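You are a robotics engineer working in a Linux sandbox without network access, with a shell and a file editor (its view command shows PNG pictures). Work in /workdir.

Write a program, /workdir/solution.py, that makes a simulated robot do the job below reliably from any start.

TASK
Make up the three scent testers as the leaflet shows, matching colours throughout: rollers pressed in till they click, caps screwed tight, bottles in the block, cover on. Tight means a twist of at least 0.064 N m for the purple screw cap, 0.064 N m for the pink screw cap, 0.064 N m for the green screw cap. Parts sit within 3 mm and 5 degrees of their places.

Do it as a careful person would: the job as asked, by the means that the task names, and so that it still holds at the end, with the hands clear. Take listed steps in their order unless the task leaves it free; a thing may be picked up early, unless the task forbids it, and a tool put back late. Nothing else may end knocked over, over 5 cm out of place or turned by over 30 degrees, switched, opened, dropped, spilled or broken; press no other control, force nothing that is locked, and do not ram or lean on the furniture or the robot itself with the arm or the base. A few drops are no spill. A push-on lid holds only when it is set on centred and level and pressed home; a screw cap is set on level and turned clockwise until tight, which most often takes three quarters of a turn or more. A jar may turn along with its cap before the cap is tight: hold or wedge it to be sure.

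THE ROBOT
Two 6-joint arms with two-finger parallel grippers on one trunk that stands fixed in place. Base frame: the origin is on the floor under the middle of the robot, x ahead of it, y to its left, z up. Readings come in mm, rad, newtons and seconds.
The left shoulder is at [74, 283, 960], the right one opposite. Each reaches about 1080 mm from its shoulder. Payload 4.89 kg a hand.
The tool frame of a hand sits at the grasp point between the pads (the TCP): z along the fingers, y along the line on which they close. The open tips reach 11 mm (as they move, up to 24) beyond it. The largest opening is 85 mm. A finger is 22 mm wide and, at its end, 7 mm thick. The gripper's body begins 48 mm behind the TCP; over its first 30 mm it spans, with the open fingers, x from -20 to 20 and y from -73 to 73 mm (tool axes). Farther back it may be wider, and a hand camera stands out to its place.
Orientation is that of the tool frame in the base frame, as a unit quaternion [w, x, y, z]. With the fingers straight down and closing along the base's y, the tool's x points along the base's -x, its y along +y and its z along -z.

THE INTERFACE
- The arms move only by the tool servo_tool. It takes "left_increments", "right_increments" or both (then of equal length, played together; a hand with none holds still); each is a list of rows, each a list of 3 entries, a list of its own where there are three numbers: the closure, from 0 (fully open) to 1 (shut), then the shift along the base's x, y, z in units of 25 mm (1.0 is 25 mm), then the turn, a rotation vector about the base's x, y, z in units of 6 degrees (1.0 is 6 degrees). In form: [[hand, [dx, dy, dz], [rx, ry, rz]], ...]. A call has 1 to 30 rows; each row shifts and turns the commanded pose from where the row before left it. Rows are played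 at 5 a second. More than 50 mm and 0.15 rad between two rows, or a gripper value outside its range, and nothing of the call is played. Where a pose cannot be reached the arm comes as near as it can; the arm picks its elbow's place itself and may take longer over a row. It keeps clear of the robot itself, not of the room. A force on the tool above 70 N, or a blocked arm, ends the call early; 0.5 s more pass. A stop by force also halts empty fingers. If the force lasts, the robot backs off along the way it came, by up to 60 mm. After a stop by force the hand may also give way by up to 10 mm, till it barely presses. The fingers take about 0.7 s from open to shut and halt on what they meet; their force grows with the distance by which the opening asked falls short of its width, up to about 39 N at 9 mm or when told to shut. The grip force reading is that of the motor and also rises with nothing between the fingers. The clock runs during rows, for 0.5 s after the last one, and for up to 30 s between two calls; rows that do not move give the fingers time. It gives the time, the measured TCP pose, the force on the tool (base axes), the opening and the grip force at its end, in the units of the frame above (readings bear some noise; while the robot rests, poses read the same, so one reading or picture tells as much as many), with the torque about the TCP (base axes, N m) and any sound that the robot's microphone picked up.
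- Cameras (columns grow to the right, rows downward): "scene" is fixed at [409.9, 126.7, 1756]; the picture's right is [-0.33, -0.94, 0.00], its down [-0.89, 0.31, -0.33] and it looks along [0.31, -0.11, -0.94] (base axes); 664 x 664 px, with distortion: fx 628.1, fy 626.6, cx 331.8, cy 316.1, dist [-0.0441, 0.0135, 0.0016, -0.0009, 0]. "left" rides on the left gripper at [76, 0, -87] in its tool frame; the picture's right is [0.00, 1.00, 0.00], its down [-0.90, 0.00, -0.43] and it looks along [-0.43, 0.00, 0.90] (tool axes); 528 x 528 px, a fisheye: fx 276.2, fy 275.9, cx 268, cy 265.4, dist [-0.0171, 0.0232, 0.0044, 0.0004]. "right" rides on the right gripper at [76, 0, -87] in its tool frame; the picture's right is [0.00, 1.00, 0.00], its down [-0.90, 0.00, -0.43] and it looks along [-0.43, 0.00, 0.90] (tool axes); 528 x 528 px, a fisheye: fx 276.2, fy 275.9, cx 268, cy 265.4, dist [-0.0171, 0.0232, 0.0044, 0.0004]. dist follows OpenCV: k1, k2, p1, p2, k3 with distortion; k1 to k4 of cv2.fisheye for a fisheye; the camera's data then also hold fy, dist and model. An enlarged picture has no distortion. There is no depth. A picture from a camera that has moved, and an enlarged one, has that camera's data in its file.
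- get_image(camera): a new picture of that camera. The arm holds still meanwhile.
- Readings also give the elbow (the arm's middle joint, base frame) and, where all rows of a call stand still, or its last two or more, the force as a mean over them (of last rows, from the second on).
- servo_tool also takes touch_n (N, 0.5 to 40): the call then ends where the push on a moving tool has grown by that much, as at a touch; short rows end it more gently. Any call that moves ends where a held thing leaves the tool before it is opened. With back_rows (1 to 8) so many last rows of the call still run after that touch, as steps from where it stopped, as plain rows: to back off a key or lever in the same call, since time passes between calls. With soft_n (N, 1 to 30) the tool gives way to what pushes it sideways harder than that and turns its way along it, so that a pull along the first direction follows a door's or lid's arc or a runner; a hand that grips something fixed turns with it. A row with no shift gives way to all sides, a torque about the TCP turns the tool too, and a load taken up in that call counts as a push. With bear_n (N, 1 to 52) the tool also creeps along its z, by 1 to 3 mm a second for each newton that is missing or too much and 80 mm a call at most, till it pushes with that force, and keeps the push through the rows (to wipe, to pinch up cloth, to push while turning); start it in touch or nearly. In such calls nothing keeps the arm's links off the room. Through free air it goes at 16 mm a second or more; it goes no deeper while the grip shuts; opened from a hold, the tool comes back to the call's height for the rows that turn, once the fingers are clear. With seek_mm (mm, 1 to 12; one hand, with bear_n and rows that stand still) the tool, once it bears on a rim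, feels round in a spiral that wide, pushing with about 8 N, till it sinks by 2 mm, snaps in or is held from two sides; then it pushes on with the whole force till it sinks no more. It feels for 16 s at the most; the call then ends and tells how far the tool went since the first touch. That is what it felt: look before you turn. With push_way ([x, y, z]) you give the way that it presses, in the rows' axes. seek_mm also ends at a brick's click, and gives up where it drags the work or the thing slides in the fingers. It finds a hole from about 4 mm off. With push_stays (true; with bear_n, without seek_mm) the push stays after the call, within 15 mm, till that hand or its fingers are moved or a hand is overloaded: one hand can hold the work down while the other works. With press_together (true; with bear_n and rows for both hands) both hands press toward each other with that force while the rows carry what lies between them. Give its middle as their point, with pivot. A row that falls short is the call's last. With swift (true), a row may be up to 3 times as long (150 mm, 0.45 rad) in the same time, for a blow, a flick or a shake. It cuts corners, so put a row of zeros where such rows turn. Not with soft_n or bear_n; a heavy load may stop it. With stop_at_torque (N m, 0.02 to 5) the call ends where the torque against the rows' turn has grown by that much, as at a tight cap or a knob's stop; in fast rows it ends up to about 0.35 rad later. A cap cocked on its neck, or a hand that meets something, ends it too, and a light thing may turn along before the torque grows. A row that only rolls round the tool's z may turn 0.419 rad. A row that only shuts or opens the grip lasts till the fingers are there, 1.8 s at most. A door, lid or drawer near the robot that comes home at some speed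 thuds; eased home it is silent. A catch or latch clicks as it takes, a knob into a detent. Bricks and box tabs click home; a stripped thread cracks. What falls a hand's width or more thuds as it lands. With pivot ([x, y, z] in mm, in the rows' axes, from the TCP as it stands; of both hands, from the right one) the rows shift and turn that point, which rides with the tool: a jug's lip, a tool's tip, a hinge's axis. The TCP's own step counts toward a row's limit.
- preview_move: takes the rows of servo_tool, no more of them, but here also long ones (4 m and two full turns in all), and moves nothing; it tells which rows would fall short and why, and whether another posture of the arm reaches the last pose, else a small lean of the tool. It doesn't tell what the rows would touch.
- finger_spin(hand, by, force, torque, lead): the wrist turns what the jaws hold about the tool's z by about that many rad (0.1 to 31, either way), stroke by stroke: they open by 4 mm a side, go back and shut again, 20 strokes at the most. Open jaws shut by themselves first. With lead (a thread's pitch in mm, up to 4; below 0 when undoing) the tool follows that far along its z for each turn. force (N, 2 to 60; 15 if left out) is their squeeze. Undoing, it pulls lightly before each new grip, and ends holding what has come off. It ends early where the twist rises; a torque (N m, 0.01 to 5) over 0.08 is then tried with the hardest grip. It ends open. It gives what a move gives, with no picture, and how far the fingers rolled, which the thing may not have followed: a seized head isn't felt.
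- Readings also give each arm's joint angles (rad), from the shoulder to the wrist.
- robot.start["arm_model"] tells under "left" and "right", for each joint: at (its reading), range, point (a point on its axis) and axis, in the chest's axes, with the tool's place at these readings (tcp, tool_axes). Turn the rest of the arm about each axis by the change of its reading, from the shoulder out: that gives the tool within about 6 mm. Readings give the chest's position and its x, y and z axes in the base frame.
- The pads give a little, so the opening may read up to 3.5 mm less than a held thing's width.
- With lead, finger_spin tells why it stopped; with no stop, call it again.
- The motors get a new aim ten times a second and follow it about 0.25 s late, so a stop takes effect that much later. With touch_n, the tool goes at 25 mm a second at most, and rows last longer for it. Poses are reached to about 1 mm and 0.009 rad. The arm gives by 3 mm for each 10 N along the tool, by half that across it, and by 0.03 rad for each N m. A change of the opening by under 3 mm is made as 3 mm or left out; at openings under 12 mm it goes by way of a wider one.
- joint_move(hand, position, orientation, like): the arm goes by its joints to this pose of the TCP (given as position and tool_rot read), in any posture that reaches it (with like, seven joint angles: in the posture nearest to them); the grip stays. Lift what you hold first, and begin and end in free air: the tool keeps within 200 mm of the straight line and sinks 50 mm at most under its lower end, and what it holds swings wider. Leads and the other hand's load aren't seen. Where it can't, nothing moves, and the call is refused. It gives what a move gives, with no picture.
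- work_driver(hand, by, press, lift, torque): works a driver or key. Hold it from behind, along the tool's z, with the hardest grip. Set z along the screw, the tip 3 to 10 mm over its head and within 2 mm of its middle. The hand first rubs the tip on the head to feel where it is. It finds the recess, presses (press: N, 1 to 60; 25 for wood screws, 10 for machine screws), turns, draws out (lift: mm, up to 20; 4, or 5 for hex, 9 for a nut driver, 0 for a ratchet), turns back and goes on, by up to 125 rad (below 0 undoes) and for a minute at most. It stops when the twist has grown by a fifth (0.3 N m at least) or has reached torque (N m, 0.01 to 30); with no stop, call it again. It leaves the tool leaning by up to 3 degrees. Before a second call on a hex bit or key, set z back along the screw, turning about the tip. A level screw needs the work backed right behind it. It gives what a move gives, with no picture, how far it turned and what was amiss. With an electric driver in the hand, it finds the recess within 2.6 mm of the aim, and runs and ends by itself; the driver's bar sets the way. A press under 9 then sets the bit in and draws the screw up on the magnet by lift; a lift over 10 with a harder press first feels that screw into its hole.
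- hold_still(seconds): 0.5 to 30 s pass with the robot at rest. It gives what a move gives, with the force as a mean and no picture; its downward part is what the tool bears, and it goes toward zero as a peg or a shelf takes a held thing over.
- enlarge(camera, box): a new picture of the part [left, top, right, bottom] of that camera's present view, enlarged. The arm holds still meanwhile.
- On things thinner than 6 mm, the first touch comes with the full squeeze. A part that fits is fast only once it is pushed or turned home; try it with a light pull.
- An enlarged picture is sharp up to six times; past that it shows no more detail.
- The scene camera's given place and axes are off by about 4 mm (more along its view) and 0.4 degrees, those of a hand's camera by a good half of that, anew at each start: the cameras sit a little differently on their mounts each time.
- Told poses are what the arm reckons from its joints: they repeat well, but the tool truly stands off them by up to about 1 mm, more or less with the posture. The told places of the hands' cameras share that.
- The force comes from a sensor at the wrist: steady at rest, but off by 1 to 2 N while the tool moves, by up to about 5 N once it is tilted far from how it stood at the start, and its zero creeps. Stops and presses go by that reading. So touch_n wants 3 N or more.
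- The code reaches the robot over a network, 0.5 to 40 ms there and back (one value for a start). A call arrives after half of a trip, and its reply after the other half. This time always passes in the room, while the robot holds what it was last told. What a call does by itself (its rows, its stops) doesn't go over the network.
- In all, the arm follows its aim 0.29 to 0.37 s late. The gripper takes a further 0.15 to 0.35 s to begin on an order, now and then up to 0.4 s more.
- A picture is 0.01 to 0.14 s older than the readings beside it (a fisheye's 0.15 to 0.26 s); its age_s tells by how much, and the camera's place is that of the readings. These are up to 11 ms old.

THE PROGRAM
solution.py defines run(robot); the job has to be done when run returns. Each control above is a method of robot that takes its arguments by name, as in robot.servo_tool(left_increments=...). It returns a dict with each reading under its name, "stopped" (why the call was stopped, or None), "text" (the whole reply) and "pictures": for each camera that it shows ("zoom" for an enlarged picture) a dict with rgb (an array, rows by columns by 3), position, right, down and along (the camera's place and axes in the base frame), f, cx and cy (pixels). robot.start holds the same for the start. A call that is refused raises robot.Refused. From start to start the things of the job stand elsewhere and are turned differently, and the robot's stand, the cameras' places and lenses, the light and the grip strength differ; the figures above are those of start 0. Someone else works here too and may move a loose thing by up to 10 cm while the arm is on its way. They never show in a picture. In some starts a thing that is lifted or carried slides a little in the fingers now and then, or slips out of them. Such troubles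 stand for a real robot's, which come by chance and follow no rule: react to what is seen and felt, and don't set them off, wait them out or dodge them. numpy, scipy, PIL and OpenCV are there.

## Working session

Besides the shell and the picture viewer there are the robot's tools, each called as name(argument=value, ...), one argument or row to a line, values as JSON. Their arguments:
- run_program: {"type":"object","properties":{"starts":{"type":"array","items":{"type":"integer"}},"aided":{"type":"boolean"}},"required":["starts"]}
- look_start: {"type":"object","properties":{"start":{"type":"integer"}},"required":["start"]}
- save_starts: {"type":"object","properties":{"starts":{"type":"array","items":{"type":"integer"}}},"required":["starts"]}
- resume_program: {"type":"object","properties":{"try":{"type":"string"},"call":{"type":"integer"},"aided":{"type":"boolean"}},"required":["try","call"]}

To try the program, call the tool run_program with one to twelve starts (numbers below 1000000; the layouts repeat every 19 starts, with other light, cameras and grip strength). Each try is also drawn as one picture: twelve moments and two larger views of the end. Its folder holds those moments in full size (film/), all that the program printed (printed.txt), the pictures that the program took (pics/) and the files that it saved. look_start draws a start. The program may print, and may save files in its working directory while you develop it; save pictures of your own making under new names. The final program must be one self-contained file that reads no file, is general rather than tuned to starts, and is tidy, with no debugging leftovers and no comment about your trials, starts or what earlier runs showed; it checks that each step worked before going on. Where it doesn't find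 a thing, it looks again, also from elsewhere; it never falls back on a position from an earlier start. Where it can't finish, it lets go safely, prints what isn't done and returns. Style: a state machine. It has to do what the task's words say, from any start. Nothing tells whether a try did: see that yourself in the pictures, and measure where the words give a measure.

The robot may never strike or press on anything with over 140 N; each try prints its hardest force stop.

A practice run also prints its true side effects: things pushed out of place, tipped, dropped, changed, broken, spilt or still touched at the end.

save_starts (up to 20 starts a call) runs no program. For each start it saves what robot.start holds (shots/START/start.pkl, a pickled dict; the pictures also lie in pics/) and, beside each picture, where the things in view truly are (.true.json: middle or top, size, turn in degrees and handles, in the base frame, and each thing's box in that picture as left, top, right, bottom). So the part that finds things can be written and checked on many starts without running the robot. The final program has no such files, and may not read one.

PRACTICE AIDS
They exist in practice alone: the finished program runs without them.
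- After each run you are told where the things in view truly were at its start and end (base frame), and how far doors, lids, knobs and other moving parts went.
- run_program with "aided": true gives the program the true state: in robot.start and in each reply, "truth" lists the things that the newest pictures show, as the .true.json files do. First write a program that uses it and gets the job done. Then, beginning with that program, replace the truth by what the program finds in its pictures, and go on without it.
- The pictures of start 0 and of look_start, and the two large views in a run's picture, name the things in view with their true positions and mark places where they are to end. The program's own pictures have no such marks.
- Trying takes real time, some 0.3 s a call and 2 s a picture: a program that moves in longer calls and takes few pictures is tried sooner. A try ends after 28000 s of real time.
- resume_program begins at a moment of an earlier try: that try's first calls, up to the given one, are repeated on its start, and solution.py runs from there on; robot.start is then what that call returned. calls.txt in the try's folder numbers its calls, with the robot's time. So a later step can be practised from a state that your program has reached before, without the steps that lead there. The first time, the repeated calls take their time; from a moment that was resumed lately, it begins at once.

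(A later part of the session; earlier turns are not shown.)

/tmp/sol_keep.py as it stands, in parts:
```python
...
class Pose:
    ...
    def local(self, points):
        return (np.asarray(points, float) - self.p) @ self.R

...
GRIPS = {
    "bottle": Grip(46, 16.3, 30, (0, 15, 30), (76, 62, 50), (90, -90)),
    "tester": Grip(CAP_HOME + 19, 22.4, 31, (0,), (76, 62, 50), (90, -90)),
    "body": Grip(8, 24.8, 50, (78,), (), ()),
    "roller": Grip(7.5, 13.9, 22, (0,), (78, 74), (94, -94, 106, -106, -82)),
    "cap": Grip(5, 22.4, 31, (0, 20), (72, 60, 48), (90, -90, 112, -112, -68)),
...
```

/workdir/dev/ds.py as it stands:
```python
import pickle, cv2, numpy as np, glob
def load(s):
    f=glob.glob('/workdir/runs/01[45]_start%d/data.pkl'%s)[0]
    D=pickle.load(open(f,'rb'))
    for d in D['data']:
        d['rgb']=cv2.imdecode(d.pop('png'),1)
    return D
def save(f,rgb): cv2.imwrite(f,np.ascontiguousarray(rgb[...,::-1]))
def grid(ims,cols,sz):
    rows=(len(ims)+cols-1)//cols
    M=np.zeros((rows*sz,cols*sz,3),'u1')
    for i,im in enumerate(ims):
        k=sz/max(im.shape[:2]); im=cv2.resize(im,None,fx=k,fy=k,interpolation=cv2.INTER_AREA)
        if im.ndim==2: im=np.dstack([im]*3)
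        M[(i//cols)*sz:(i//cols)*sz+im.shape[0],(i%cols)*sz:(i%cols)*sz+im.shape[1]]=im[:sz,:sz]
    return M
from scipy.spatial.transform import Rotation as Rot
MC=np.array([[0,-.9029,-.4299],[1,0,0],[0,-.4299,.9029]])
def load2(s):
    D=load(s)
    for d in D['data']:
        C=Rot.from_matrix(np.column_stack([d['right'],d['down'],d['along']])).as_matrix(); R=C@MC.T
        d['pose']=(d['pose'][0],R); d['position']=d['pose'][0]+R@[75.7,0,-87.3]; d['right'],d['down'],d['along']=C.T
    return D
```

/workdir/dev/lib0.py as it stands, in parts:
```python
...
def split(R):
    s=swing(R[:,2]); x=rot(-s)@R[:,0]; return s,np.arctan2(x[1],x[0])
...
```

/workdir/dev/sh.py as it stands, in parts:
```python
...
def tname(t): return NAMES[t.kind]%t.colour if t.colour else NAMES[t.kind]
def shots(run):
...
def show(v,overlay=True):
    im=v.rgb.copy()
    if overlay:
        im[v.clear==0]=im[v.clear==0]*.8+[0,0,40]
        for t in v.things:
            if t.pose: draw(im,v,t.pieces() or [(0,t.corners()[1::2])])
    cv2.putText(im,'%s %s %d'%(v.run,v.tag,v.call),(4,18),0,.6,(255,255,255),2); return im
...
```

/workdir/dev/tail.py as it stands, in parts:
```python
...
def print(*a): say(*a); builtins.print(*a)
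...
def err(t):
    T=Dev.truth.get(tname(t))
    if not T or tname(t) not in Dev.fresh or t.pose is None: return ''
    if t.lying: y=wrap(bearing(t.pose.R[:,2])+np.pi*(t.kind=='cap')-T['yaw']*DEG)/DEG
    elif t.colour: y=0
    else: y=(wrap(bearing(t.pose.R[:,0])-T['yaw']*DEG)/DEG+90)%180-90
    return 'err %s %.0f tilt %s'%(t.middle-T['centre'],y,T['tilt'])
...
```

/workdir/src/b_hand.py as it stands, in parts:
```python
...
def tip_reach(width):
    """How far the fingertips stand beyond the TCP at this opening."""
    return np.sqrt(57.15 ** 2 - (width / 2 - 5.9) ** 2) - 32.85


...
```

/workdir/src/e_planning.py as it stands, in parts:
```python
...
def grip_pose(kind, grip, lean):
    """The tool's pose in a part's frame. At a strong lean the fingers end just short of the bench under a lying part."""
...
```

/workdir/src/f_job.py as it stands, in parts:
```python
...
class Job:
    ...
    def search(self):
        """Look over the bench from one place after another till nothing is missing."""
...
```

```bash
cd /workdir; cut -c1-190 runs/028_start16/log.txt | awk 'NR<12 || /pink cap|Trouble/ {p=1} p' | grep -v "^ *[0-9]* #[0-9]*   \(block\|grasp\)" | sed -n '1,14p;55,150p'
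```

```text
  21 #12 survey 547.0 [797.1  60.9 750. ]
  30 #19 calibrated [(array([ 1.6, -0.4, -2.5]), array([-0.3,  0.3,  0.3])), (array([2.2, 2.1, 0.5]), array([-0.2,  0.2,  0.1]))]
 122 #90 searched; missing ['purple bottle']
 122 #90        cover err [ -6.5 -38.4   0. ] 2 tilt 0
 122 #90        pink bottle err [ -38.6 -118.8    0. ] 0 tilt 0
 122 #90 Trouble: not found: purple bottle
 154 #121 searched; missing []
 154 #121        cover err [ -7.  -31.4   0. ] 2 tilt 0
 154 #121 FETCH purple bottle right 0 26 
 167 #125   hover purple bottle err [-1.1  0.8  0. ] 0 tilt 0 {'gl': 0.34, 'pu': 0.66} 
 174 #132   lifted err [-1.1  0.   0.1] 0 tilt 0 tool [-0.9 -0.7  0.1] w 16.3 F [ 0.4 -0.4 -1.2]
 179 #136   held err [-0.4  0.4 -0.2] 0 tilt 0 tool [-0.1 -0.5 -0.2] w 16.3 F [ 0.3 -0.1 -0.1]
 185 #139    !! ['touch'] [661.3, 7.7, 827.7] [0.6, -0.3, 0.4]
 185 #139   lowered [-0.1  0.5 -1.1] F [ 0.6 -0.3  0.4]
 389 #266    !! ['touch'] [702.7, 14.4, 838.3] [3.1, 0.2, 0.8]
 392 #268    !! ['touch'] [700.3, 14.2, 838.4] [2.9, 0.3, 0.7]
 396 #270    !! ['touch'] [702.2, 15.5, 832.0] [2.2, 0.2, 0.1]
 396 #270   lowered [ 0.7  1.  -0.8] F [2.2 0.2 0.1]
 414 #280    !! ['touch'] [694.0, 33.2, 857.2] [1.3, -0.3, 0.6]
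 416 #281    !! ['heard: snap'] [695.3, 32.7, 854.9] [-1.6, 1.6, 30.3]
 416 #281    bore 30 z 854.9 [-1.6  1.6 30.3] 0.02
 419 #283 PRESSED pink roller
 419 #283 FETCH purple roller right 78 26 
 428 #287   hover purple roller err [-0.2 -0.1  0.2] -0 tilt 94 {'pu': 0.8, 'pa': 0.79} 
 436 #294   lifted err [-0.2 -0.3  0.2] 10 tilt 94 tool [0.1 0.4 0.2] w 14.8 F [-0.1 -0.4 -0.6]
 443 #298   held err [-1.3  1.1 -0. ] 0 tilt 0 tool [-0.3  0.4 -1.6] w 14.8 F [ 2.2 -0.4 -0.5]
 446 #301    !! ['touch'] [675.0, -8.7, 839.7] [2.4, -0.1, -1.4]
 450 #303    !! ['touch'] [675.6, -9.3, 833.5] [2.3, -0.2, 1.2]
 450 #303   lowered [ 1.7 -0.3 -0.7] F [ 2.3 -0.2  1.2]
 468 #313    !! ['touch'] [661.5, 7.4, 856.9] [0.7, -0.3, 1.4]
 470 #314    !! ['heard: snap'] [663.0, 6.8, 854.8] [-2.1, 0.5, 29.2]
 470 #314    bore 30 z 854.8 [-2.1  0.5 29.2] 0.05
 473 #316 PRESSED purple roller
 473 #316 FETCH pink cap left 60 23 
 477 #319   hover pink cap err [ 1.  -0.6  0.5] -0 tilt 90 {'pi': 0.99} (1, np.float32(0.03600986))
 485 #326   lifted err [ 0.6 -1.2 -0.6] -67 tilt 90 tool [ 0.7  0.8 -1.1] w 22.8 F [ 4.1 -0.2  1.2]
 488 #327    !! ['heard: thud', 'stopped in row 13 (left hand): the held thing left the tool; the commanded pose is now the measured one'] [639.3, -92.7, 885.5] [3.7, 0.4, 0.7]
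 488 #327 Trouble: the pink cap slipped out of the fingers
 494 #330    ** truth moved pink screw cap [640.0, -134.0, 794.0] -> [646.0, -148.0, 765.0] -54.0 0
 506 #344 searched; missing []
 506 #344        pink cap err [-3.   4.1 -3.5] -0 tilt 0
 506 #344 FETCH pink cap left 48 22 
 518 #348   hover pink cap err [ 1.7 -3.3 -3.5] -0 tilt 0 {'pi': 0.95} (1, np.float32(0.098547325))
 518 #348 FETCH pink cap left 48 22 
 520 #351   hover pink cap err [ 1.9 -3.5 -3.5] 0 tilt 0 {'pi': 0.94} (1, np.float32(0.08502268))
 528 #358   lifted err [ 1.5 -2.9 -3.5] 0 tilt 0 tool [ 0.   0.5 -4.8] w 22.8 F [5.1 0.9 1.9]
 538 #362   held err [ 3.6  2.7 -3. ] 0 tilt 90 tool [-0.8 -0.2 -5.3] w 22.8 F [-0.4 -0.6  2.4]
 542 #365    !! ['touch'] [684.0, 24.4, 853.5] [0.0, -0.9, 3.1]
 545 #367    !! ['touch'] [685.0, 24.8, 853.6] [-0.2, -0.5, 3.0]
 548 #369    !! ['touch'] [682.6, 24.5, 853.6] [-0.2, -0.2, 2.8]
 551 #371    !! ['touch'] [684.4, 25.7, 853.2] [0.0, -0.1, 2.8]
 554 #373    !! ['touch'] [683.4, 23.9, 853.6] [0.3, -0.1, 2.8]
 557 #375    !! ['touch'] [683.0, 25.1, 853.3] [-0.1, -0.5, 2.8]
 560 #377    !! ['touch'] [684.5, 24.0, 853.5] [0.0, -0.3, 2.9]
 564 #379    !! ['touch'] [685.7, 26.1, 853.6] [0.0, -0.6, 3.5]
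 567 #381    !! ['touch'] [684.1, 27.4, 853.1] [0.0, -0.1, 3.3]
 570 #383    !! ['touch'] [681.6, 25.8, 852.9] [-0.5, -0.4, 3.0]
 573 #385    !! ['touch'] [681.4, 23.5, 853.4] [0.1, -0.2, 2.6]
 576 #387    !! ['touch'] [683.9, 22.3, 853.2] [0.0, -0.2, 2.7]
 579 #389    !! ['touch'] [686.2, 22.9, 853.3] [-0.1, -0.2, 3.4]
 579 #389   lowered [ 2.4 -1.8 14.5] F [-0.1 -0.2  3.4]
 579 #389 Trouble: the pink cap did not come to stand at its place
 582 #392   lifted err [ 3.3  2.1 -2.6] 0 tilt 90 tool [-0.6 -0.4 -4.6] w 22.8 F [ 0.  -0.7  1.5]
 587 #394   held err [-1.8 -3.  -3.6] 1 tilt 1 tool [ 0.2  0.1 -5. ] w 22.8 F [2.9 1.1 1.4]
 591 #398    !! ['touch'] [673.9, -128.2, 776.0] [3.3, 1.0, 2.5]
 591 #398   lowered [ 0.1 -0.   0.1] F [3.3 1.  2.5]
 610 #412 searched; missing []
 610 #412        pink cap err [-2.  -3.  -3.5] 0 tilt 0
 610 #412 FETCH pink cap left 60 22 
 622 #416   hover pink cap err [-2.5 -4.  -3.5] 0 tilt 0 {'pi': 0.97} (1, np.float32(0.09881335))
 630 #423   lifted err [-2.7 -3.9 -4.1] -0 tilt 0 tool [ 2.   0.4 -5.9] w 22.8 F [ 2.4  1.2 -0.2]
 635 #425 Trouble: the left arm finds no way
 638 #428   lifted err [ 4.   2.7 -3.9] 0 tilt 91 tool [ 1.  -0.4 -6.1] w 22.8 F [-0.5 -0.2  2.3]
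 643 #430   held err [-4.4 -3.2 -3.8] 0 tilt 0 tool [ 2.8 -0.6 -6. ] w 22.8 F [ 0.8  1.2 -0.2]
 646 #433    !! ['touch'] [642.7, -169.3, 777.2] [0.7, 1.3, 0.4]
 646 #433   lowered [1.2 0.2 0. ] F [0.7 1.3 0.4]
 665 #448 searched; missing []
 665 #448        pink cap err [-5.  -3.  -3.5] 0 tilt 0
 665 #448 FETCH pink cap right 72 18 
 676 #452   hover pink cap err [-5.3 -1.6 -3.5] -5 tilt 0 {'pi': 0.97} (1, np.float32(0.057638686))
 684 #459   lifted err [-4.8 -1.6 -3.8] -5 tilt 0 tool [ 3.7  0.6 -5.1] w 22.8 F [ 0.7 -0.4 -1.8]
 693 #463   held err [-2.7  4.6 -4. ] 0 tilt 89 tool [ 2.1  0.2 -6.3] w 22.8 F [ 3.3  0.3 -1.5]
 697 #466    !! ['touch'] [701.8, 20.1, 845.9] [2.8, 0.0, 0.0]
 700 #468    !! ['touch'] [703.4, 20.1, 845.7] [2.7, -0.1, -0.3]
 703 #470    !! ['touch'] [700.9, 20.3, 845.8] [2.3, 0.3, -0.3]
 706 #472    !! ['touch'] [702.8, 21.8, 845.5] [2.8, 0.2, 0.3]
 709 #474    !! ['touch'] [700.7, 19.1, 845.4] [2.9, 0.3, 0.7]
 712 #476    !! ['touch'] [701.5, 21.4, 845.6] [3.1, 0.1, -0.3]
 715 #478    !! ['touch'] [702.3, 19.4, 845.9] [2.4, 0.2, -0.6]
 718 #480    !! ['touch'] [704.7, 21.5, 845.4] [2.8, 0.2, 0.1]
 721 #482    !! ['touch'] [701.7, 22.6, 845.8] [2.4, 0.4, 0.4]
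 724 #484    !! ['touch'] [699.3, 21.9, 845.5] [2.9, 0.4, 0.5]
 727 #486    !! ['touch'] [699.6, 19.2, 845.2] [2.5, 0.2, 0.1]
 730 #488    !! ['touch'] [701.9, 17.2, 845.6] [2.5, 0.1, 0.1]
 733 #490    !! ['touch'] [704.5, 18.9, 845.7] [2.3, 0.6, -0.6]
 733 #490   lowered [ 2.6 -1.4 13.2] F [ 2.3  0.6 -0.6]
 733 #490 Trouble: the pink cap did not come to stand at its place
 736 #493   lifted err [-3.   4.7 -4.7] 0 tilt 90 tool [ 2.8  0.3 -6.7] w 22.8 F [ 2.8 -0.3 -1.8]
 743 #495   held err [-5.2 -1.6 -4.1] -16 tilt 0 tool [ 3.7  1.2 -5.5] w 22.4 F [ 0.8 -0.2 -1.2]
 747 #499    !! ['touch'] [638.2, -206.7, 776.8] [0.1, -0.5, 0.2]
 747 #499   lowered [ 0.3 -0.1 -0. ] F [ 0.1 -0.5  0.2]
 772 #515 searched; missing []
 772 #515        pink cap err [-5.  -2.  -3.5] -16 tilt 0
 772 #515 FETCH pink cap right 60 16 
 783 #519   hover pink cap err [-3.2 -1.4 -3.5] -18 tilt 0 {'pi': 0.97} (1, np.float32(0.055981643))
 791 #526   lifted err [-3.4 -1.6 -4.2] -18 tilt 0 tool [ 1.1  0.2 -5.5] w 22.4 F [ 0.3 -0.8 -2. ]
 800 #530   held err [-2.8  4.5 -3.1] 0 tilt 90 tool [ 0.1  0.4 -6.2] w 22.4 F [ 2.8  0.6 -1.5]
 804 #533    !! ['touch'] [702.3, 20.3, 851.1] [2.5, -0.1, -0.1]
 808 #535    !! ['touch'] [703.8, 20.0, 851.0] [2.8, 0.5, -0.6]
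 810 #537    !! ['touch'] [701.1, 19.9, 850.7] [2.6, 0.0, 0.1]
```

```bash
cd /workdir && cut -c1-190 runs/028_start17/log.txt | tail -42; echo; grep -B8 -A6 Trouble runs/028_start14/log.txt | cut -c1-250; echo; grep -B4 -A4 Trouble runs/028_start13/log.txt | cut -c1-200
```

```text
 275 #181    !! ['touch'] [803.5, -96.5, 836.3] [2.3, 1.4, 0.0]
 275 #181   lowered [ 2.4 -2.1  3.2] F [2.3 1.4 0. ]
 286 #186   block [800.8 -73. ] -94.6 z 0.3 err [-0.2 -0.   0.3] 0 0.92
 290 #190 PRESSED pink roller
 290 #190 Trouble: the pink roller is not on its seat
 322 #211 searched; missing []
 322 #211        pink roller err [ 0.5 -1.   0.2] -86 tilt 94
 322 #211 FETCH green roller right 78 23 
 334 #215   hover green roller err [-0.4 -0.7  0.2] 1 tilt 94 {'gr': 0.78, 'pa': 0.74} 
 341 #220   grasp 14.8 [-0.4  0.2 -0.2]
 342 #222   lifted err [-0.3 -0.1  0.2] -8 tilt 95 tool [ 0.2 -0.3  0.1] w 14.8 F [-0.3 -0.2  0.2]
 353 #225   block [800.8 -74.9] -94.6 z 2.1 err [-0.2 -1.9  2.1] 0 0.90
 355 #227   held err [-0.4 -0.1  0.7] 0 tilt 1 tool [-0.7  0.5  0.2] w 14.8 F [ 2.2  1.5 -0.1]
 359 #230    !! ['touch'] [800.6, -135.8, 832.7] [2.2, 2.0, 2.0]
 359 #230   lowered [ 0.4  1.3 -1.3] F [2.2 2.  2. ]
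 371 #236   block [800.5 -73.5] -94.6 z 0.5 err [-0.5 -0.5  0.5] 0 0.92
 376 #240    !! ['touch'] [797.1, -115.6, 856.7] [0.0, -0.8, 0.9]
 378 #241    !! ['heard: snap'] [799.2, -115.3, 854.5] [-1.4, -2.7, 29.3]
 378 #241    bore 30 z 854.5 [-1.4 -2.7 29.3] 0.02
 380 #243 PRESSED green roller
 380 #243 Trouble: there is no way to handle the pink roller
 412 #262 searched; missing []
 412 #262        pink roller err [ 0.2 -0.7  0.2] -84 tilt 94
 412 #262 Trouble: there is no way to handle the pink roller
 439 #281 searched; missing []
 439 #281        pink roller err [ 0.4 -0.4  0.2] -85 tilt 94
 439 #281 Trouble: there is no way to handle the pink roller
 465 #299 searched; missing []
 465 #299        rack err [ 0.9 -3.   0.5] 0 tilt 0
 465 #299        pink roller err [ 0.4 -0.9  0.2] -85 tilt 94
 465 #299 Trouble: there is no way to handle the pink roller
 492 #316 searched; missing []
 492 #316        pink roller err [ 0.1 -1.   0.2] -85 tilt 94
 492 #316        pink cap err [-0.8 -0.5  0.5] -180 tilt 90
 492 #316 Trouble: there is no way to handle the pink roller
 519 #334 searched; missing []
 519 #334        rack err [-0.5 -3.   0.5] 0 tilt 0
 519 #334        pink roller err [ 0.5 -0.9  0.2] -85 tilt 94
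 519 #334        pink cap err [-0.8 -0.3  0.5] 180 tilt 90
 519 #334 Trouble: there is no way to handle the pink roller
 524 #335 Not done: cover, purple bottle, pink bottle, green bottle, pink roller, purple cap, pink cap, green cap
 524 #335 cpu 28 7

 111 #75   block [823.4 -65.8] 107.8 z 0.4 err [-0.6  0.2  0.4] -0 0.94
 113 #77   held err [-0.4  0.5 -0.6] 0 tilt 1 tool [-0.6 -0.3 -0.6] w 16.0 F [-0.4  0.3 -0.5]
 118 #80    !! ['touch'] [836.1, -105.9, 828.3] [-0.2, 0.0, 0.4]
 118 #80   lowered [-0.1 -0.1 -0.5] F [-0.2  0.   0.4]
 121 #82 FETCH green bottle left 0 26 
 130 #86   hover green bottle err [-0.4  0.3  0. ] 0 tilt 0 {'gl': 0.3, 'gr': 0.63} 
 137 #91   grasp 16.4 [ 0.3 -0.1  0.6]
 138 #92    !! ['stopped in row 3 (left hand): the held thing left the tool; the commanded pose is now the measured one'] [739.7, 260.2, 852.2] [-0.1, 0.1, -0.5]
 138 #92 Trouble: the green bottle slipped out of the fingers
 144 #95    ** truth moved green tester bottle [740.0, 260.0, 779.0] -> [723.0, 225.0, 763.0] 154.0 90
 166 #117 searched; missing []
 166 #117        rack err [-4.2 -2.   0.5] -6 tilt 0
 166 #117        green bottle err [-0.7  0.1 -0.5] 90 tilt 90
 166 #117        green cap err [ 1.1 -0.7  0.5] -179 tilt 90
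 166 #117 FETCH green bottle right 50 22 
 178 #121    ** truth moved green tester bottle [723.0, 225.0, 763.0] -> [814.0, 296.0, 763.0] 91.0 90
 178 #121   hover green bottle err [-91.7 -70.9  -0.5] 153 tilt 90 {'gl': -0.5, 'gr': -1.0} 
 178 #121 Trouble: the green bottle is not where it was
 211 #149 searched; missing []
 211 #149        rack err [-2.9 -2.1  0.5] -3 tilt 0
 211 #149        green bottle err [-0.8  0.2 -0.5] 90 tilt 90
 211 #149        green cap err [ 0.9 -1.2  0.5] 180 tilt 90
 211 #149 FETCH green bottle left 50 22 
 218 #152   hover green bottle err [-0.  -0.  -0.5] 90 tilt 90 {'gl': 0.34, 'gr': 0.83} 
--
 958 #570    !! ['touch'] [823.7, -67.0, 856.4] [-1.1, 0.1, -2.1]
 961 #572    !! ['touch'] [825.8, -64.1, 856.5] [-1.3, 0.1, -2.2]
 964 #574    !! ['touch'] [822.4, -63.4, 856.4] [-1.6, -0.2, -2.1]
 967 #576    !! ['touch'] [821.0, -64.1, 856.4] [-1.6, -0.2, -1.9]
 970 #578    !! ['touch'] [820.8, -67.2, 856.4] [-1.1, -0.8, -2.6]
 973 #580    !! ['touch'] [822.8, -68.2, 856.3] [-1.3, -0.1, -2.0]
 976 #582    !! ['touch'] [825.8, -67.2, 856.8] [-1.3, -0.1, -2.2]
 978 #583   lowered [ 2.8 -1.4  4.7] F [-1.9  0.4 17.2]
 981 #585 Trouble: the left arm fell short
 994 #590    !! ['touch'] [823.8, -67.5, 871.7] [-0.4, 0.2, 0.9]
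 996 #591    bore 48 z 867.2 [-6.4 -1.7 46.3] -0.03
 998 #593 PRESSED cover
1002 #594 The three testers are made up.
1002 #594 cpu 24 3

 211 #143    bore 30 z 853.6 [-1.8  0.3 29.7] -0.01
 214 #145 PRESSED pink roller
 214 #145 FETCH purple roller left 78 23 
 218 #148   hover purple roller err [ 49.3 -13.8   0.2] -71 tilt 94 {'pu': -1.0, 'pa': -1.0} 
 218 #148 Trouble: the purple roller is not where it was
 236 #163 searched; missing []
 236 #163        cover err [ 1.7 -2.5  0. ] 0 tilt 0
 236 #163        purple roller err [-0.9 -0.4  0.2] -82 tilt 94
 236 #163        green cap err [ 0.4 -0.1  0.5] 180 tilt 90
```

```bash
cd /workdir && cut -c1-190 runs/028_start17/log.txt | sed -n '/FETCH pink roller/,/not on its seat/p'; grep "truth moved" runs/028_start16/log.txt; tail -28 runs/028_start14/log.txt | cut -c1-330 | grep -v "'touch'"; python3 dev/sh.py 028_start17 "range(160,190)" 3 440
```

```text
 210 #139 FETCH pink roller right 78 16 
 215 #142   hover pink roller err [ 0.4 -0.7  0.2] 0 tilt 94 {'pi': 0.91, 'pa': 0.77} 
 222 #147   grasp 14.3 [ 0.1 -0.2  0.1]
 223 #149   lifted err [ 0.4 -0.7 -0.7] 13 tilt 94 tool [-0.9  0.4 -0.5] w 14.3 F [ 0.6  0.1 -0.4]
 233 #152   block [801.2 -73.5] -94.5 z 0.7 err [ 0.2 -0.5  0.7] 0 1.00
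 236 #154   held err [-0.4 -2.4  0.4] 0 tilt 2 tool [0.1 0.4 2.4] w 13.2 F [2.2 1.1 0.1]
 239 #157    !! ['touch'] [801.8, -94.0, 838.5] [2.5, 1.3, 0.3]
 242 #159    !! ['touch'] [803.2, -94.7, 839.4] [2.0, 1.3, 1.9]
 245 #161    !! ['touch'] [799.4, -93.8, 839.1] [2.2, 1.4, 1.3]
 248 #163    !! ['touch'] [801.9, -93.7, 839.2] [1.9, 1.0, 1.8]
 251 #165    !! ['touch'] [800.5, -94.7, 838.5] [2.4, 1.4, 0.2]
 254 #167    !! ['touch'] [800.5, -93.6, 838.5] [2.7, 1.3, 0.7]
 257 #169    !! ['touch'] [802.0, -95.3, 838.5] [2.3, 1.2, 0.1]
 260 #171    !! ['touch'] [803.4, -93.0, 839.0] [2.3, 1.7, 1.3]
 263 #173    !! ['touch'] [801.6, -92.0, 838.8] [2.3, 1.2, 1.2]
 266 #175    !! ['touch'] [798.6, -92.8, 838.9] [2.5, 1.2, 1.0]
 269 #177    !! ['touch'] [798.5, -95.8, 838.8] [2.1, 1.3, 0.5]
 272 #179    !! ['touch'] [801.5, -96.7, 837.1] [2.2, 1.1, 0.1]
 275 #181    !! ['touch'] [803.5, -96.5, 836.3] [2.3, 1.4, 0.0]
 275 #181   lowered [ 2.4 -2.1  3.2] F [2.3 1.4 0. ]
 286 #186   block [800.8 -73. ] -94.6 z 0.3 err [-0.2 -0.   0.3] 0 0.92
 290 #190 PRESSED pink roller
 290 #190 Trouble: the pink roller is not on its seat
 224 #162    ** truth moved clear cover [661.0, 395.0, 803.0] -> [661.0, 395.0, 789.0] -96.0 0
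 494 #330    ** truth moved pink screw cap [640.0, -134.0, 794.0] -> [646.0, -148.0, 765.0] -54.0 0
 904 #537   lowered [ 0.1  0.2 -0.1] F [ 0.5 -0.2  0.6]
 906 #539 FETCH cover left 12 22 
 916 #543   hover cover err [-0.1  0.9  0. ] 0 tilt 0 {} 
 923 #548   grasp 53.8 [ 0.4  0.3 -0.5]
 924 #550   lifted err [-0.1  0.7  0.6] 0 tilt 0 tool [ 0.4 -0.4  0.7] w 53.8 F [-0.8 -0.4 -1.2]
 929 #552   block [823.6 -67.5] 107.5 z -0.7 err [-0.4  0.5 -0.7] 0 0.94
 932 #555   held err [0.  0.4 0.3] 0 tilt 0 tool [0.3 0.2 0.4] w 53.8 F [-0.8 -0.3 -0.8]
 978 #583   lowered [ 2.8 -1.4  4.7] F [-1.9  0.4 17.2]
 981 #585 Trouble: the left arm fell short
 996 #591    bore 48 z 867.2 [-6.4 -1.7 46.3] -0.03
 998 #593 PRESSED cover
1002 #594 The three testers are made up.
1002 #594 cpu 24 3
```

View /tmp/a.png

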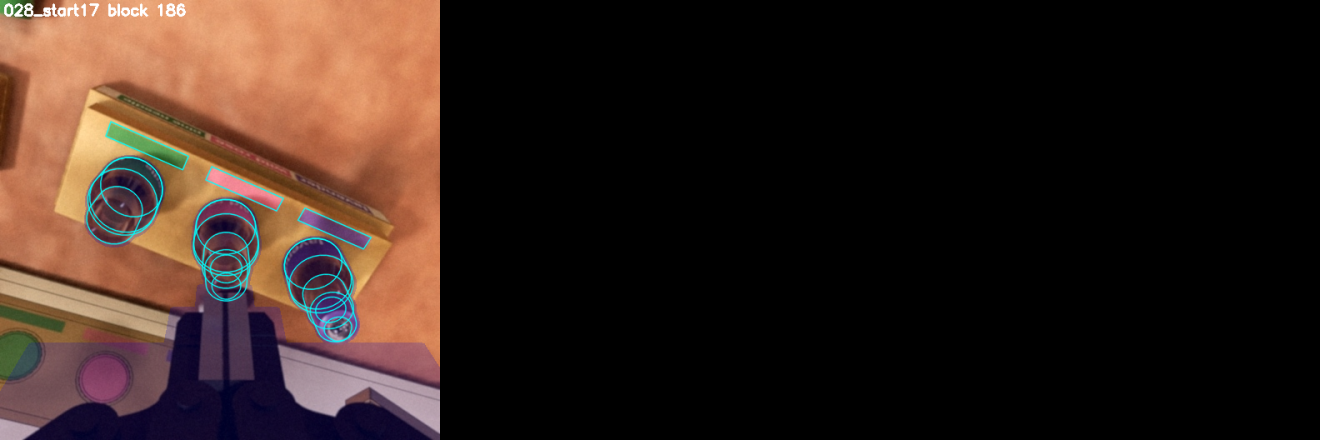

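```bash
cd /workdir && cat > dev/h1.py <<'E'
import sys; sys.path.insert(0,'/workdir/dev')
from sh import *
import os
runs=[r for r in sorted(os.listdir('/workdir/runs')) if int(r[:3])>=20 and os.path.exists('/workdir/runs/%s/shots.pkl'%r)]
def helds(kind):
    for r in runs:
        for v in shots(r):
            t=v.things[0]
            if v.tag=='held' and t.kind==kind and tname(t) in v.truth and t.pose:
                v.off=v.hand.R.T@(v.truth[tname(t)]['centre']-t.middle); v.T=v.truth[tname(t)]; yield v
if __name__=='__main__':
  ims=[]
  for kind in('roller','cap','bottle','cover'):
    V=list(helds(kind)); O=np.array([v.off for v in V]); print(kind,len(V),'mean',O.mean(0),'sd',O.std(0))
    for v in V:
        t=v.things[0]; e=v.T['centre']-t.middle
        if np.linalg.norm(e)>2.0 or (v.T['tilt']>3 and not t.lying): 
            print('   ',v.run,v.call,t,v.off,'base',e,'tilt',v.T['tilt'],'w',v.width)
            if kind=='roller': ims.append(show(v))
  save('/tmp/a.png',grid(ims[:8],4,330))
E
OMP_NUM_THREADS=1 python3 dev/h1.py
```

```text
roller 75 mean [ 0.3 -0.  -0.1] sd [0.5 0.5 1. ]
    024_start2 237 green roller [ 0.7 -0.5  2.1] base [-1.7  1.5  0.1] tilt 0 w 12.4
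    024_start2 269 green roller [ 1.6 -0.3  3.3] base [ 0.2  0.4 -3.7] tilt 87 w 12.4
    026_start12 219 purple roller [ 1.5  0.6 -1.7] base [ 0.7 -1.2  1.8] tilt 1 w 14.4
    026_start7 143 purple roller [0.8 0.7 2.3] base [0.7 2.4 0.2] tilt 2 w 12.5
    028_start14 217 pink roller [ 0.4 -0.5  2.1] base [ 0.2 -0.5 -2.1] tilt 91 w 12.9
    028_start17 154 pink roller [0.1 0.4 2.4] base [ 0.4  2.4 -0.4] tilt 2 w 13.2
cap 70 mean [ 0.2  0.  -0.9] sd [0.9 0.5 2. ]
    026_start11 138 pink cap [-1.6  1.7  0.5] base [2.  1.1 0.7] tilt 91 w 22.8
    026_start11 383 purple cap [-0.1  0.6 -2.1] base [-0.1  1.7  1.4] tilt 0 w 22.8
    026_start11 467 green cap [-0.6  0.5 -3.2] base [ 0.7 -3.2  0.5] tilt 1 w 22.0
    026_start8 412 purple cap [-1.8 -0.5  0.1] base [-0.6  0.2 -1.8] tilt 179 w 22.8
    028_start14 301 green cap [ 1.1 -0.4 -1.9] base [-0.1 -1.1  1.9] tilt 0 w 22.6
    028_start16 362 pink cap [-0.8 -0.2 -5.3] base [-3.6 -2.7  3. ] tilt 90 w 22.8
    028_start16 394 pink cap [ 0.2  0.1 -5. ] base [1.8 3.  3.6] tilt 1 w 22.8
    028_start16 430 pink cap [ 2.8 -0.6 -6. ] base [4.4 3.2 3.8] tilt 0 w 22.8
    028_start16 463 pink cap [ 2.1  0.2 -6.3] base [ 2.7 -4.6  4. ] tilt 89 w 22.8
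    028_start16 495 pink cap [ 3.7  1.2 -5.5] base [5.2 1.6 4.1] tilt 0 w 22.4
    028_start16 530 pink cap [ 0.1  0.4 -6.2] base [ 2.8 -4.5  3.1] tilt 90 w 22.4
    028_start16 562 pink cap [ 1.1  0.7 -5.5] base [3.5 1.2 4.2] tilt 1 w 22.4
    028_start16 595 pink cap [-0.8  1.3 -5. ] base [-2.5 -3.7  2.7] tilt 90 w 22.4
    028_start16 626 pink cap [-0.7  0.8 -7.2] base [4.1 1.4 5.8] tilt 2 w 21.9
bottle 120 mean [-0.2  0.  -0.1] sd [0.7 0.6 0.5]
    023_start1 509 green bottle [-1.8  0.8  0.9] base [ 2.   0.1 -0.9] tilt 1 w 22.4
    024_start3 473 purple bottle [-2.6 -0.3  0.8] base [ 0.9 -2.4 -0.8] tilt 1 w 22.9
    028_start13 91 pink bottle [-1.3  1.6 -0.5] base [1.9 0.8 0.5] tilt 0 w 16.3
    028_start14 164 green bottle [ 1.3 -0.4  1.6] base [-0.3 -2.1 -0.1] tilt 3 w 16.0
cover 16 mean [-2.   0.3  0.4] sd [7.2 0.5 0.8]
    028_start16 154 cover [-29.8   0.1   0.3] base [ 3.1 29.7 -0.1] tilt 1 w 54.1
    028_start18 480 cover [-0.3 -0.2  2.5] base [-0.  -0.3 -2.5] tilt 0 w 54.0
```

View /tmp/a.png

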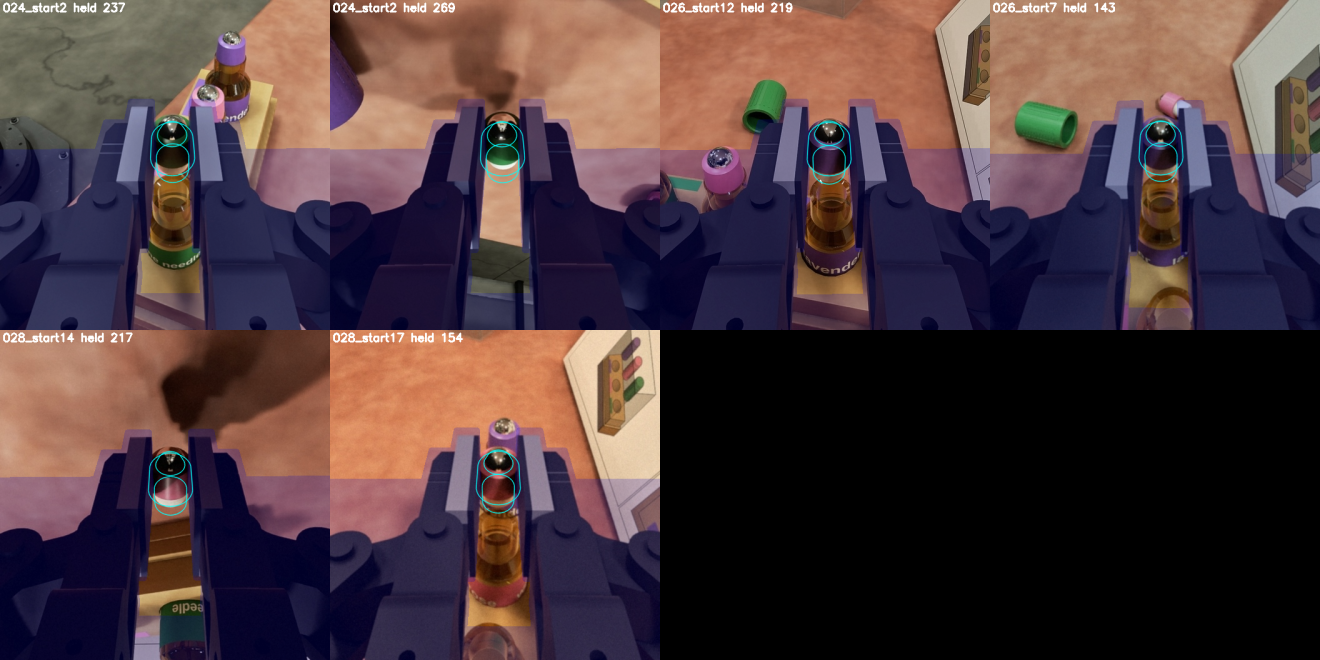

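```bash
cd /workdir && cat > /tmp/t4.py <<'E'
import re,glob,numpy as np
np.set_printoptions(precision=1,suppress=True)
rows=[]
for f in sorted(glob.glob('/workdir/runs/02[0-9]*/log.txt')):
    cur=None
    for l in open(f):
        m=re.search(r'FETCH (\w+) roller (\w+) (-?\d+)(.*)',l)
        if m: cur=dict(f=f.split('/')[3],lean=int(m[3]),rest='rest' in l,n=0)
        elif 'FETCH' in l: cur=None
        if not cur: continue
        m=re.search(r'(lifted|held) err.*tool \[(.*?)\] w ([\d.]+)',l)
        if m: cur[m[1]]=(np.array(m[2].split(),float),float(m[3]))
        if "'touch'" in l: cur['n']+=1
        m=re.search(r'lowered \[(.*?)\]',l)
        if m: cur['low']=np.array(m[1].split(),float); rows.append(cur); cur=None
rows=[r for r in rows if 'held' in r and 'lifted' in r]
for r in sorted(rows,key=lambda r:r['held'][1]):
    if r['held'][1]<14.2 or r['n']>1: print(r['f'],r['lean'],'R' if r['rest'] else ' ',r['lifted'],r['held'],r['n'],r['low'])
print(len(rows)); print(np.mean([r['held'][0] for r in rows if r['held'][1]>14.2 and r['lean']==78],0),np.std([r['held'][0] for r in rows if r['held'][1]>14.2 and r['lean']==78],0))
print(sorted(r['low'][2] for r in rows if not r['rest']))
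E
python3 /tmp/t4.py | sed 's/array//g;s/np.float64//g'; cat > /tmp/t5.py <<'E'
import sys; sys.path.insert(0,'/workdir/dev')
from sh import *
for lean in (78,74,94,-94,106,-106,-82,0):
    g=grip_pose('roller',GRIPS['roller'],lean); print(lean,g.local([0,0,8]),g.local([0,0,18]),tip_reach(13.9))
E
python3 /tmp/t5.py
```

```text
024_start2 74   (([ 0.6,  0. , -0.2]), 14.4) (([ 0.7, -0.5,  2.1]), 12.4) 13 [ 2.8 -1.2  6.1]
026_start7 74   (([-0.6, -0.2,  0.2]), 13.6) (([0.8, 0.7, 2.3]), 12.5) 5 [-0.4 -1.8 -0.2]
028_start13 74   (([-1.5,  0.3,  1.2]), 12.9) (([-0.3, -1.1,  1.6]), 12.9) 1 [-0.2 -0.1  0.7]
028_start14 78 R (([ 0.9,  0.5, -0.6]), 14.4) (([ 0.4, -0.5,  2.1]), 12.9) 1 [-0.2  0.1  2.4]
028_start17 78   (([-0.9,  0.4, -0.5]), 14.3) (([0.1, 0.4, 2.4]), 13.2) 13 [ 2.4 -2.1  3.2]
024_start4 74   (([-1.1,  0.6,  0.5]), 13.3) (([0.8, 0. , 0.9]), 13.3) 1 [0.  0.  0.2]
028_start13 74   (([-1.6,  0.7,  0.7]), 13.3) (([ 0.2, -0.9,  0.8]), 13.3) 1 [0.5 0.3 1.8]
022_start5 78   (([-1.8,  0.5,  0. ]), 13.6) (([ 0.2,  0.5, -0.8]), 13.6) 1 [0.4 0.4 0.1]
026_start10 78   (([ 1.3,  0.1, -0.1]), 14.8) (([0.6, 0.5, 1.4]), 13.6) 1 [ 0.9 -0.5 -0.8]
027_start15 78   (([ 0.7, -0.1,  0.1]), 14.8) (([ 0.3, -0.6,  1.8]), 13.6) 1 [ 0.2 -0.5 -0.2]
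028_start14 74   (([ 0.3, -0.2, -0.4]), 13.7) (([ 0.4,  0.1, -0.5]), 13.7) 1 [ 0.1  0.5 -0.3]
022_start5 78   (([ 0.3, -1.1, -0.7]), 13.9) (([ 0.8, -0.6, -0.8]), 13.9) 1 [-0.5 -0.1 -0.1]
023_start5 78   (([-1.4,  0.6, -0.1]), 13.9) (([-0.1,  0.7, -0.6]), 13.9) 1 [-0.   0.5  0.4]
026_start7 74   (([-0.2, -0.2, -0.1]), 13.9) (([0.5, 0.6, 0.4]), 13.9) 1 [ 0.4 -0.1 -1. ]
028_start16 74   (([-0.1, -1.4,  0.2]), 13.9) (([-0.7,  1.4, -1. ]), 13.9) 1 [-0.1  0.5 -0.2]
024_start6 74   (([ 0.4,  0.1, -0.5]), 14.0) (([-0.2, -0.1, -0.6]), 14.0) 1 [-0.5 -0.1 -0.3]
024_start6 74   (([ 0.1,  0.2, -0. ]), 14.0) (([ 0.1, -0.2,  0.4]), 14.0) 1 [ 0.1 -0.1  0.4]
028_start0 74   (([ 1.5, -0.4, -0.4]), 14.0) (([ 0.6, -0.3, -0.3]), 14.0) 1 [ 0.4  0.4 -1.1]
028_start0 78   (([ 0.1, -0.3, -0.7]), 14.0) (([ 0.8, -0.1,  0.1]), 14.0) 1 [ 0.1 -0.3  0.3]
028_start14 78   (([ 0.3, -0.2, -0.2]), 14.4) (([ 0. , -0.8, -0.5]), 14.0) 1 [-0.4  0.2  0.1]
026_start11 74   (([-0.4,  1.4, -0. ]), 14.1) (([ 0. , -1.6,  0.7]), 14.1) 1 [-0.4 -0.1  0.5]
023_start1 78   (([ 0.7,  0.9, -0.1]), 14.3) (([ 0.2, -0.3, -1.4]), 14.3) 5 [-0.4 -1.7 -1.2]
026_start12 78   (([ 1.3, -0.7, -0.9]), 14.4) (([ 0.1, -0.1, -0.4]), 14.4) 4 [ 0.7  1.8 -0.8]
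026_start12 78   (([ 1.9, -0.1, -0.5]), 14.4) (([ 1.5,  0.6, -1.7]), 14.4) 4 [ 0.3  1.9 -0.8]
024_start6 78   (([-0. ,  0.1, -0.9]), 14.8) (([-0.8,  0.6, -0.7]), 14.8) 5 [ 1.   1.8 -1. ]
028_start16 78   (([ 0.3,  0.3, -0.1]), 14.8) (([ 0.6,  0.3, -1.2]), 14.8) 4 [ 0.7  1.  -0.8]
028_start16 78   (([0.1, 0.4, 0.2]), 14.8) (([-0.3,  0.4, -1.6]), 14.8) 2 [ 1.7 -0.3 -0.7]
028_start18 78   (([ 1.5,  0. , -1.3]), 14.8) (([ 0.6,  0.1, -0.7]), 14.8) 4 [-0.   1.7 -0.3]
024_start4 78   (([ 0.1,  0.3, -0.4]), 14.9) (([-0.3,  0.6,  0.5]), 14.9) 5 [-0.1 -1.5 -1.4]
74
[ 0.2  0.  -0.4] [0.5 0.4 0.6]
[(-1.4), (-1.3), (-1.3), (-1.2), (-1.1), (-1.1), (-1.0), (-1.0), (-1.0), (-0.9), (-0.9), (-0.9), (-0.8), (-0.8), (-0.8), (-0.8), (-0.8), (-0.8), (-0.8), (-0.8), (-0.7), (-0.7), (-0.6), (-0.5), (-0.5), (-0.5), (-0.5), (-0.4), (-0.4), (-0.4), (-0.4), (-0.3), (-0.3), (-0.3), (-0.3), (-0.3), (-0.3), (-0.2), (-0.2), (-0.2), (-0.2), (-0.2), (-0.2), (-0.2), (-0.1), (-0.1), (-0.1), (0.0), (0.0), (0.1), (0.1), (0.1), (0.1), (0.1), (0.2), (0.3), (0.4), (0.4), (0.5), (0.7), (1.8), (3.2), (6.1)]
78 [-10.7   0.   23.5] [-0.9  0.  21.4] 24.290353516582307
74 [-10.3   0.   24.9] [-0.7  0.  22.1] 24.290353516582307
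94 [-10.    0.   17.5] [-0.1  0.  18.2] 24.290353516582307
-94 [10.  -0.  17.5] [ 0.1 -0.  18.2] 24.290353516582307
106 [-8.6  0.  17.9] [ 1.   0.  20.6] 24.290353516582307
-106 [ 8.6 -0.  17.9] [-1.  -0.  20.6] 24.290353516582307
-82 [10.8 -0.  22. ] [ 0.9 -0.  20.6] 24.290353516582307
0 [ 0.   0.  23.8] [ 0.   0.  13.8] 24.290353516582307
```

```bash
cd /workdir && grep -l seek_mm -r dev runs/*/calls.txt 2>/dev/null | head; for f in runs/02[2-8]*/log.txt; do echo $f $(sed -n '/FETCH cover.*[0-9] $/,/PRESSED cover/p' $f | grep -E "touch|lowered|bore|held" | sed -E "s/^ *[0-9]+ #[0-9]+ +//; s/!! \['touch'\] \[[-0-9.]+, [-0-9.]+, ([0-9.]+)\].*/\1/; s/held err.*tool (\[[^]]*\]).*/\1/" | tr '\n' ' ' | cut -c1-260); done; sed -n '1,30p' runs/028_start16/log.txt | cut -c1-150; grep -n "left_inc\|58[3-5]" runs/028_start14/calls.txt | tail -12 | cut -c1-250
```

```text
runs/022_start5/log.txt
runs/023_start1/log.txt [-1. 0.4 1.6] 854.8 lowered [ 1. -0.4 1. ] F [ 1.9 0.4 14.8] 868.9 bore 48 z 868.1 [-7.8 4.3 45.8] 0.02
runs/023_start2/log.txt
runs/023_start5/log.txt [ 0.1 -0.1 -0.3] 855.0 lowered [ 0.5 -0.7 0.2] F [-2.4 -0.3 17.4] 867.2 bore 48 z 866.5 [-10.3 -4.9 47.7] 0.02
runs/024_start2/log.txt [-0.7 1. 0.3] 858.5 858.4 854.8 lowered [-0.8 -0.5 0.6] F [-0.5 0.1 16.5] 868.1 bore 48 z 867.7 [-10. -4.1 48.4] 0.01
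runs/024_start3/log.txt [-1.1 -0.5 0.9] 847.8 844.4 lowered [ 0.2 -0.8 1.5] F [-0.8 -0.9 1.3] 867.9 bore 48 z 867.3 [-10.1 4.4 47.6] 0.06
runs/024_start4/log.txt [0.2 0.6 1.1] !! ['hardest press of base, trunk or arm so far: 42 N', 'touch'] [861.7, -41.5, 856.9] [-1.0, -1.2, 0.7] lowered [0.3 0.6 0.7] F [-0.2 0.3 14. ] !! ['hardest press of base, trunk or arm so far: 42 N', 'touch'] [862.6, -43.3, 867.6] [-0.3, -0.3,
runs/024_start6/log.txt [-0.4 0.1 0.5] 854.2 lowered [ 0.8 -0.2 0.2] F [ 0.4 -0.5 13.6] 868.0 bore 48 z 867.4 [-8.2 2.8 47.3] 0.01
runs/026_start10/log.txt [-0.2 0.2 -0.4] 857.9 lowered [ 1. -0.6 0.9] F [-2.1 0.9 15.1] 868.5 bore 48 z 867.5 [-7.1 -3. 47.1] -0.04
runs/026_start11/log.txt [1.4 0.9 0.9] 854.7 lowered [ 0.5 -0.3 0.7] F [-0.2 0. 14.9] 867.6 bore 48 z 867.2 [-10.6 5. 47.2] 0.04
runs/026_start12/log.txt [-0.7 0.1 -0.7] 853.1 lowered [ 0.5 -0.2 -0.5] F [ 1. 0. 14.6] 868.6 bore 48 z 867.9 [-9.6 -4.2 47.5] -0.01
runs/026_start7/log.txt [-0.2 -0.3 -0.3] 858.2 855.2 lowered [ 1.4 -1.2 -0.2] F [-1.7 -0.1 14. ] 867.9 bore 48 z 867.4 [-8.9 -5.6 47. ] 0.0
runs/026_start8/log.txt [ 0. -0.3 0.9] 853.7 lowered [ 0.7 -0. 0.6] F [ 0. -0.4 15. ] 868.1 bore 48 z 867.6 [-10.1 3.4 46.8] 0.02
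runs/026_start9/log.txt !! ['stopped in row 5 (left hand): the held thing left the tool; the commanded pose is now the measured one'] [768.4, 268.1, 950.8] [-0.1, -0.2, -0.9]
runs/027_start15/log.txt
runs/028_start0/log.txt [0.2 0.4 0.3] 853.3 lowered [ 0.4 -1.1 0.4] F [-1.2 -2. 17. ] 867.5 bore 48 z 867.0 [-9.6 2.6 46.5] 0.03
runs/028_start13/log.txt [-0. 1.4 -0.9] 853.8 lowered [ 0.9 -0.3 -0.1] F [-0.6 -1.9 16.4] 867.0 bore 48 z 866.3 [-9.6 2.3 47.5] 0.01
runs/028_start14/log.txt [0.3 0.2 0.4] 856.9 856.5 856.4 856.5 856.5 856.6 856.4 856.5 856.4 856.4 856.4 856.3 856.8 lowered [ 2.8 -1.4 4.7] F [-1.9 0.4 17.2] 871.7 bore 48 z 867.2 [-6.4 -1.7 46.3] -0.03
runs/028_start16/log.txt
runs/028_start17/log.txt
runs/028_start18/log.txt [-0.3 -0.2 2.5] 854.7 854.7 854.6 854.8 854.5 854.5 854.6 854.4 854.3 854.5 854.2 854.1 854.1 lowered [ 3.1 -2.1 3.6] F [ 0.7 1. 16.3] 867.7 bore 48 z 867.2 [-8.3 6.1 47.7] 0.14
  21 #12 survey 547.0 [797.1  60.9 750. ]
  30 #19 calibrated [(array([ 1.6, -0.4, -2.5]), array([-0.3,  0.3,  0.3])), (array([2.2, 2.1, 0.5]), array([-0.2,  0.2,  0.1]))]
 122 #90 searched; missing ['purple bottle']
 122 #90        cover err [ -6.5 -38.4   0. ] 2 tilt 0
 122 #90        pink bottle err [ -38.6 -118.8    0. ] 0 tilt 0
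 122 #90 Trouble: not found: purple bottle
 154 #121 searched; missing []
 154 #121        cover err [ -7.  -31.4   0. ] 2 tilt 0
 154 #121 FETCH purple bottle right 0 26 
 167 #125   hover purple bottle err [-1.1  0.8  0. ] 0 tilt 0 {'gl': 0.34, 'pu': 0.66} 
 173 #130   grasp 16.3 [ 0.1 -0.3 -0.6]
 174 #132   lifted err [-1.1  0.   0.1] 0 tilt 0 tool [-0.9 -0.7  0.1] w 16.3 F [ 0.4 -0.4 -1.2]
 177 #134   block [694.2  33.7] 38.9 z 1.1 err [-0.8  0.7  1.1] -0 1.00
 179 #136   held err [-0.4  0.4 -0.2] 0 tilt 0 tool [-0.1 -0.5 -0.2] w 16.3 F [ 0.3 -0.1 -0.1]
 185 #139    !! ['touch'] [661.3, 7.7, 827.7] [0.6, -0.3, 0.4]
 185 #139   lowered [-0.1  0.5 -1.1] F [ 0.6 -0.3  0.4]
 187 #141 FETCH cover left 0 25 to rest [658.2 365.4 750. ]
 198 #145   hover cover err [ -4.2 -29.5   0. ] -0 tilt 0 {} 
 206 #150   grasp 54.1 [-0.1 -0.  -0.6]
 207 #152   lifted err [ -4.2 -29.8  -0.4] -0 tilt 0 tool [-30.1   0.1  -0.5] w 54.1 F [ 0.4 -0.4 -1.7]
 210 #154   held err [ -3.1 -29.7   0.1] -0 tilt 1 tool [-29.8   0.1   0.3] w 54.1 F [ 0.1  0.  -0.9]
 213 #157    !! ['touch'] [658.2, 365.2, 827.9] [0.7, -0.3, 0.5]
 213 #157   lowered [ 0.  -0.1  0.2] F [ 0.7 -0.3  0.5]
 216 #159 FETCH pink bottle left 0 26 
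 224 #162    ** truth moved clear cover [661.0, 395.0, 803.0] -> [661.0, 395.0, 789.0] -96.0 0
 224 #162   hover pink bottle err [0.2 0.2 0. ] 0 tilt 0 {'gl': 0.31, 'pi': 0.82} 
 231 #167   grasp 16.3 [-0.6 -0.7  0.1]
 232 #169   lifted err [-0.5 -0.3  0.1] 0 tilt 1 tool [0.1 0.6 0.1] w 16.3 F [-0.1 -0.3 -0.8]
 235 #171   block [694.2  33.3] 38.4 z 0.3 err [-0.8  0.3  0.3] -1 1.00
 237 #173   held err [-1.1 -0.4  0.2] 0 tilt 0 tool [-0.9  0.6  0.2] w 16.3 F [ 0.6  0.  -0.2]
363:363 584.8 s servo_tool
364:364 584.8 s enlarge
583:583 977.8 s servo_tool
584:584 979.4 s servo_tool
585:585 980.8 s servo_tool
```

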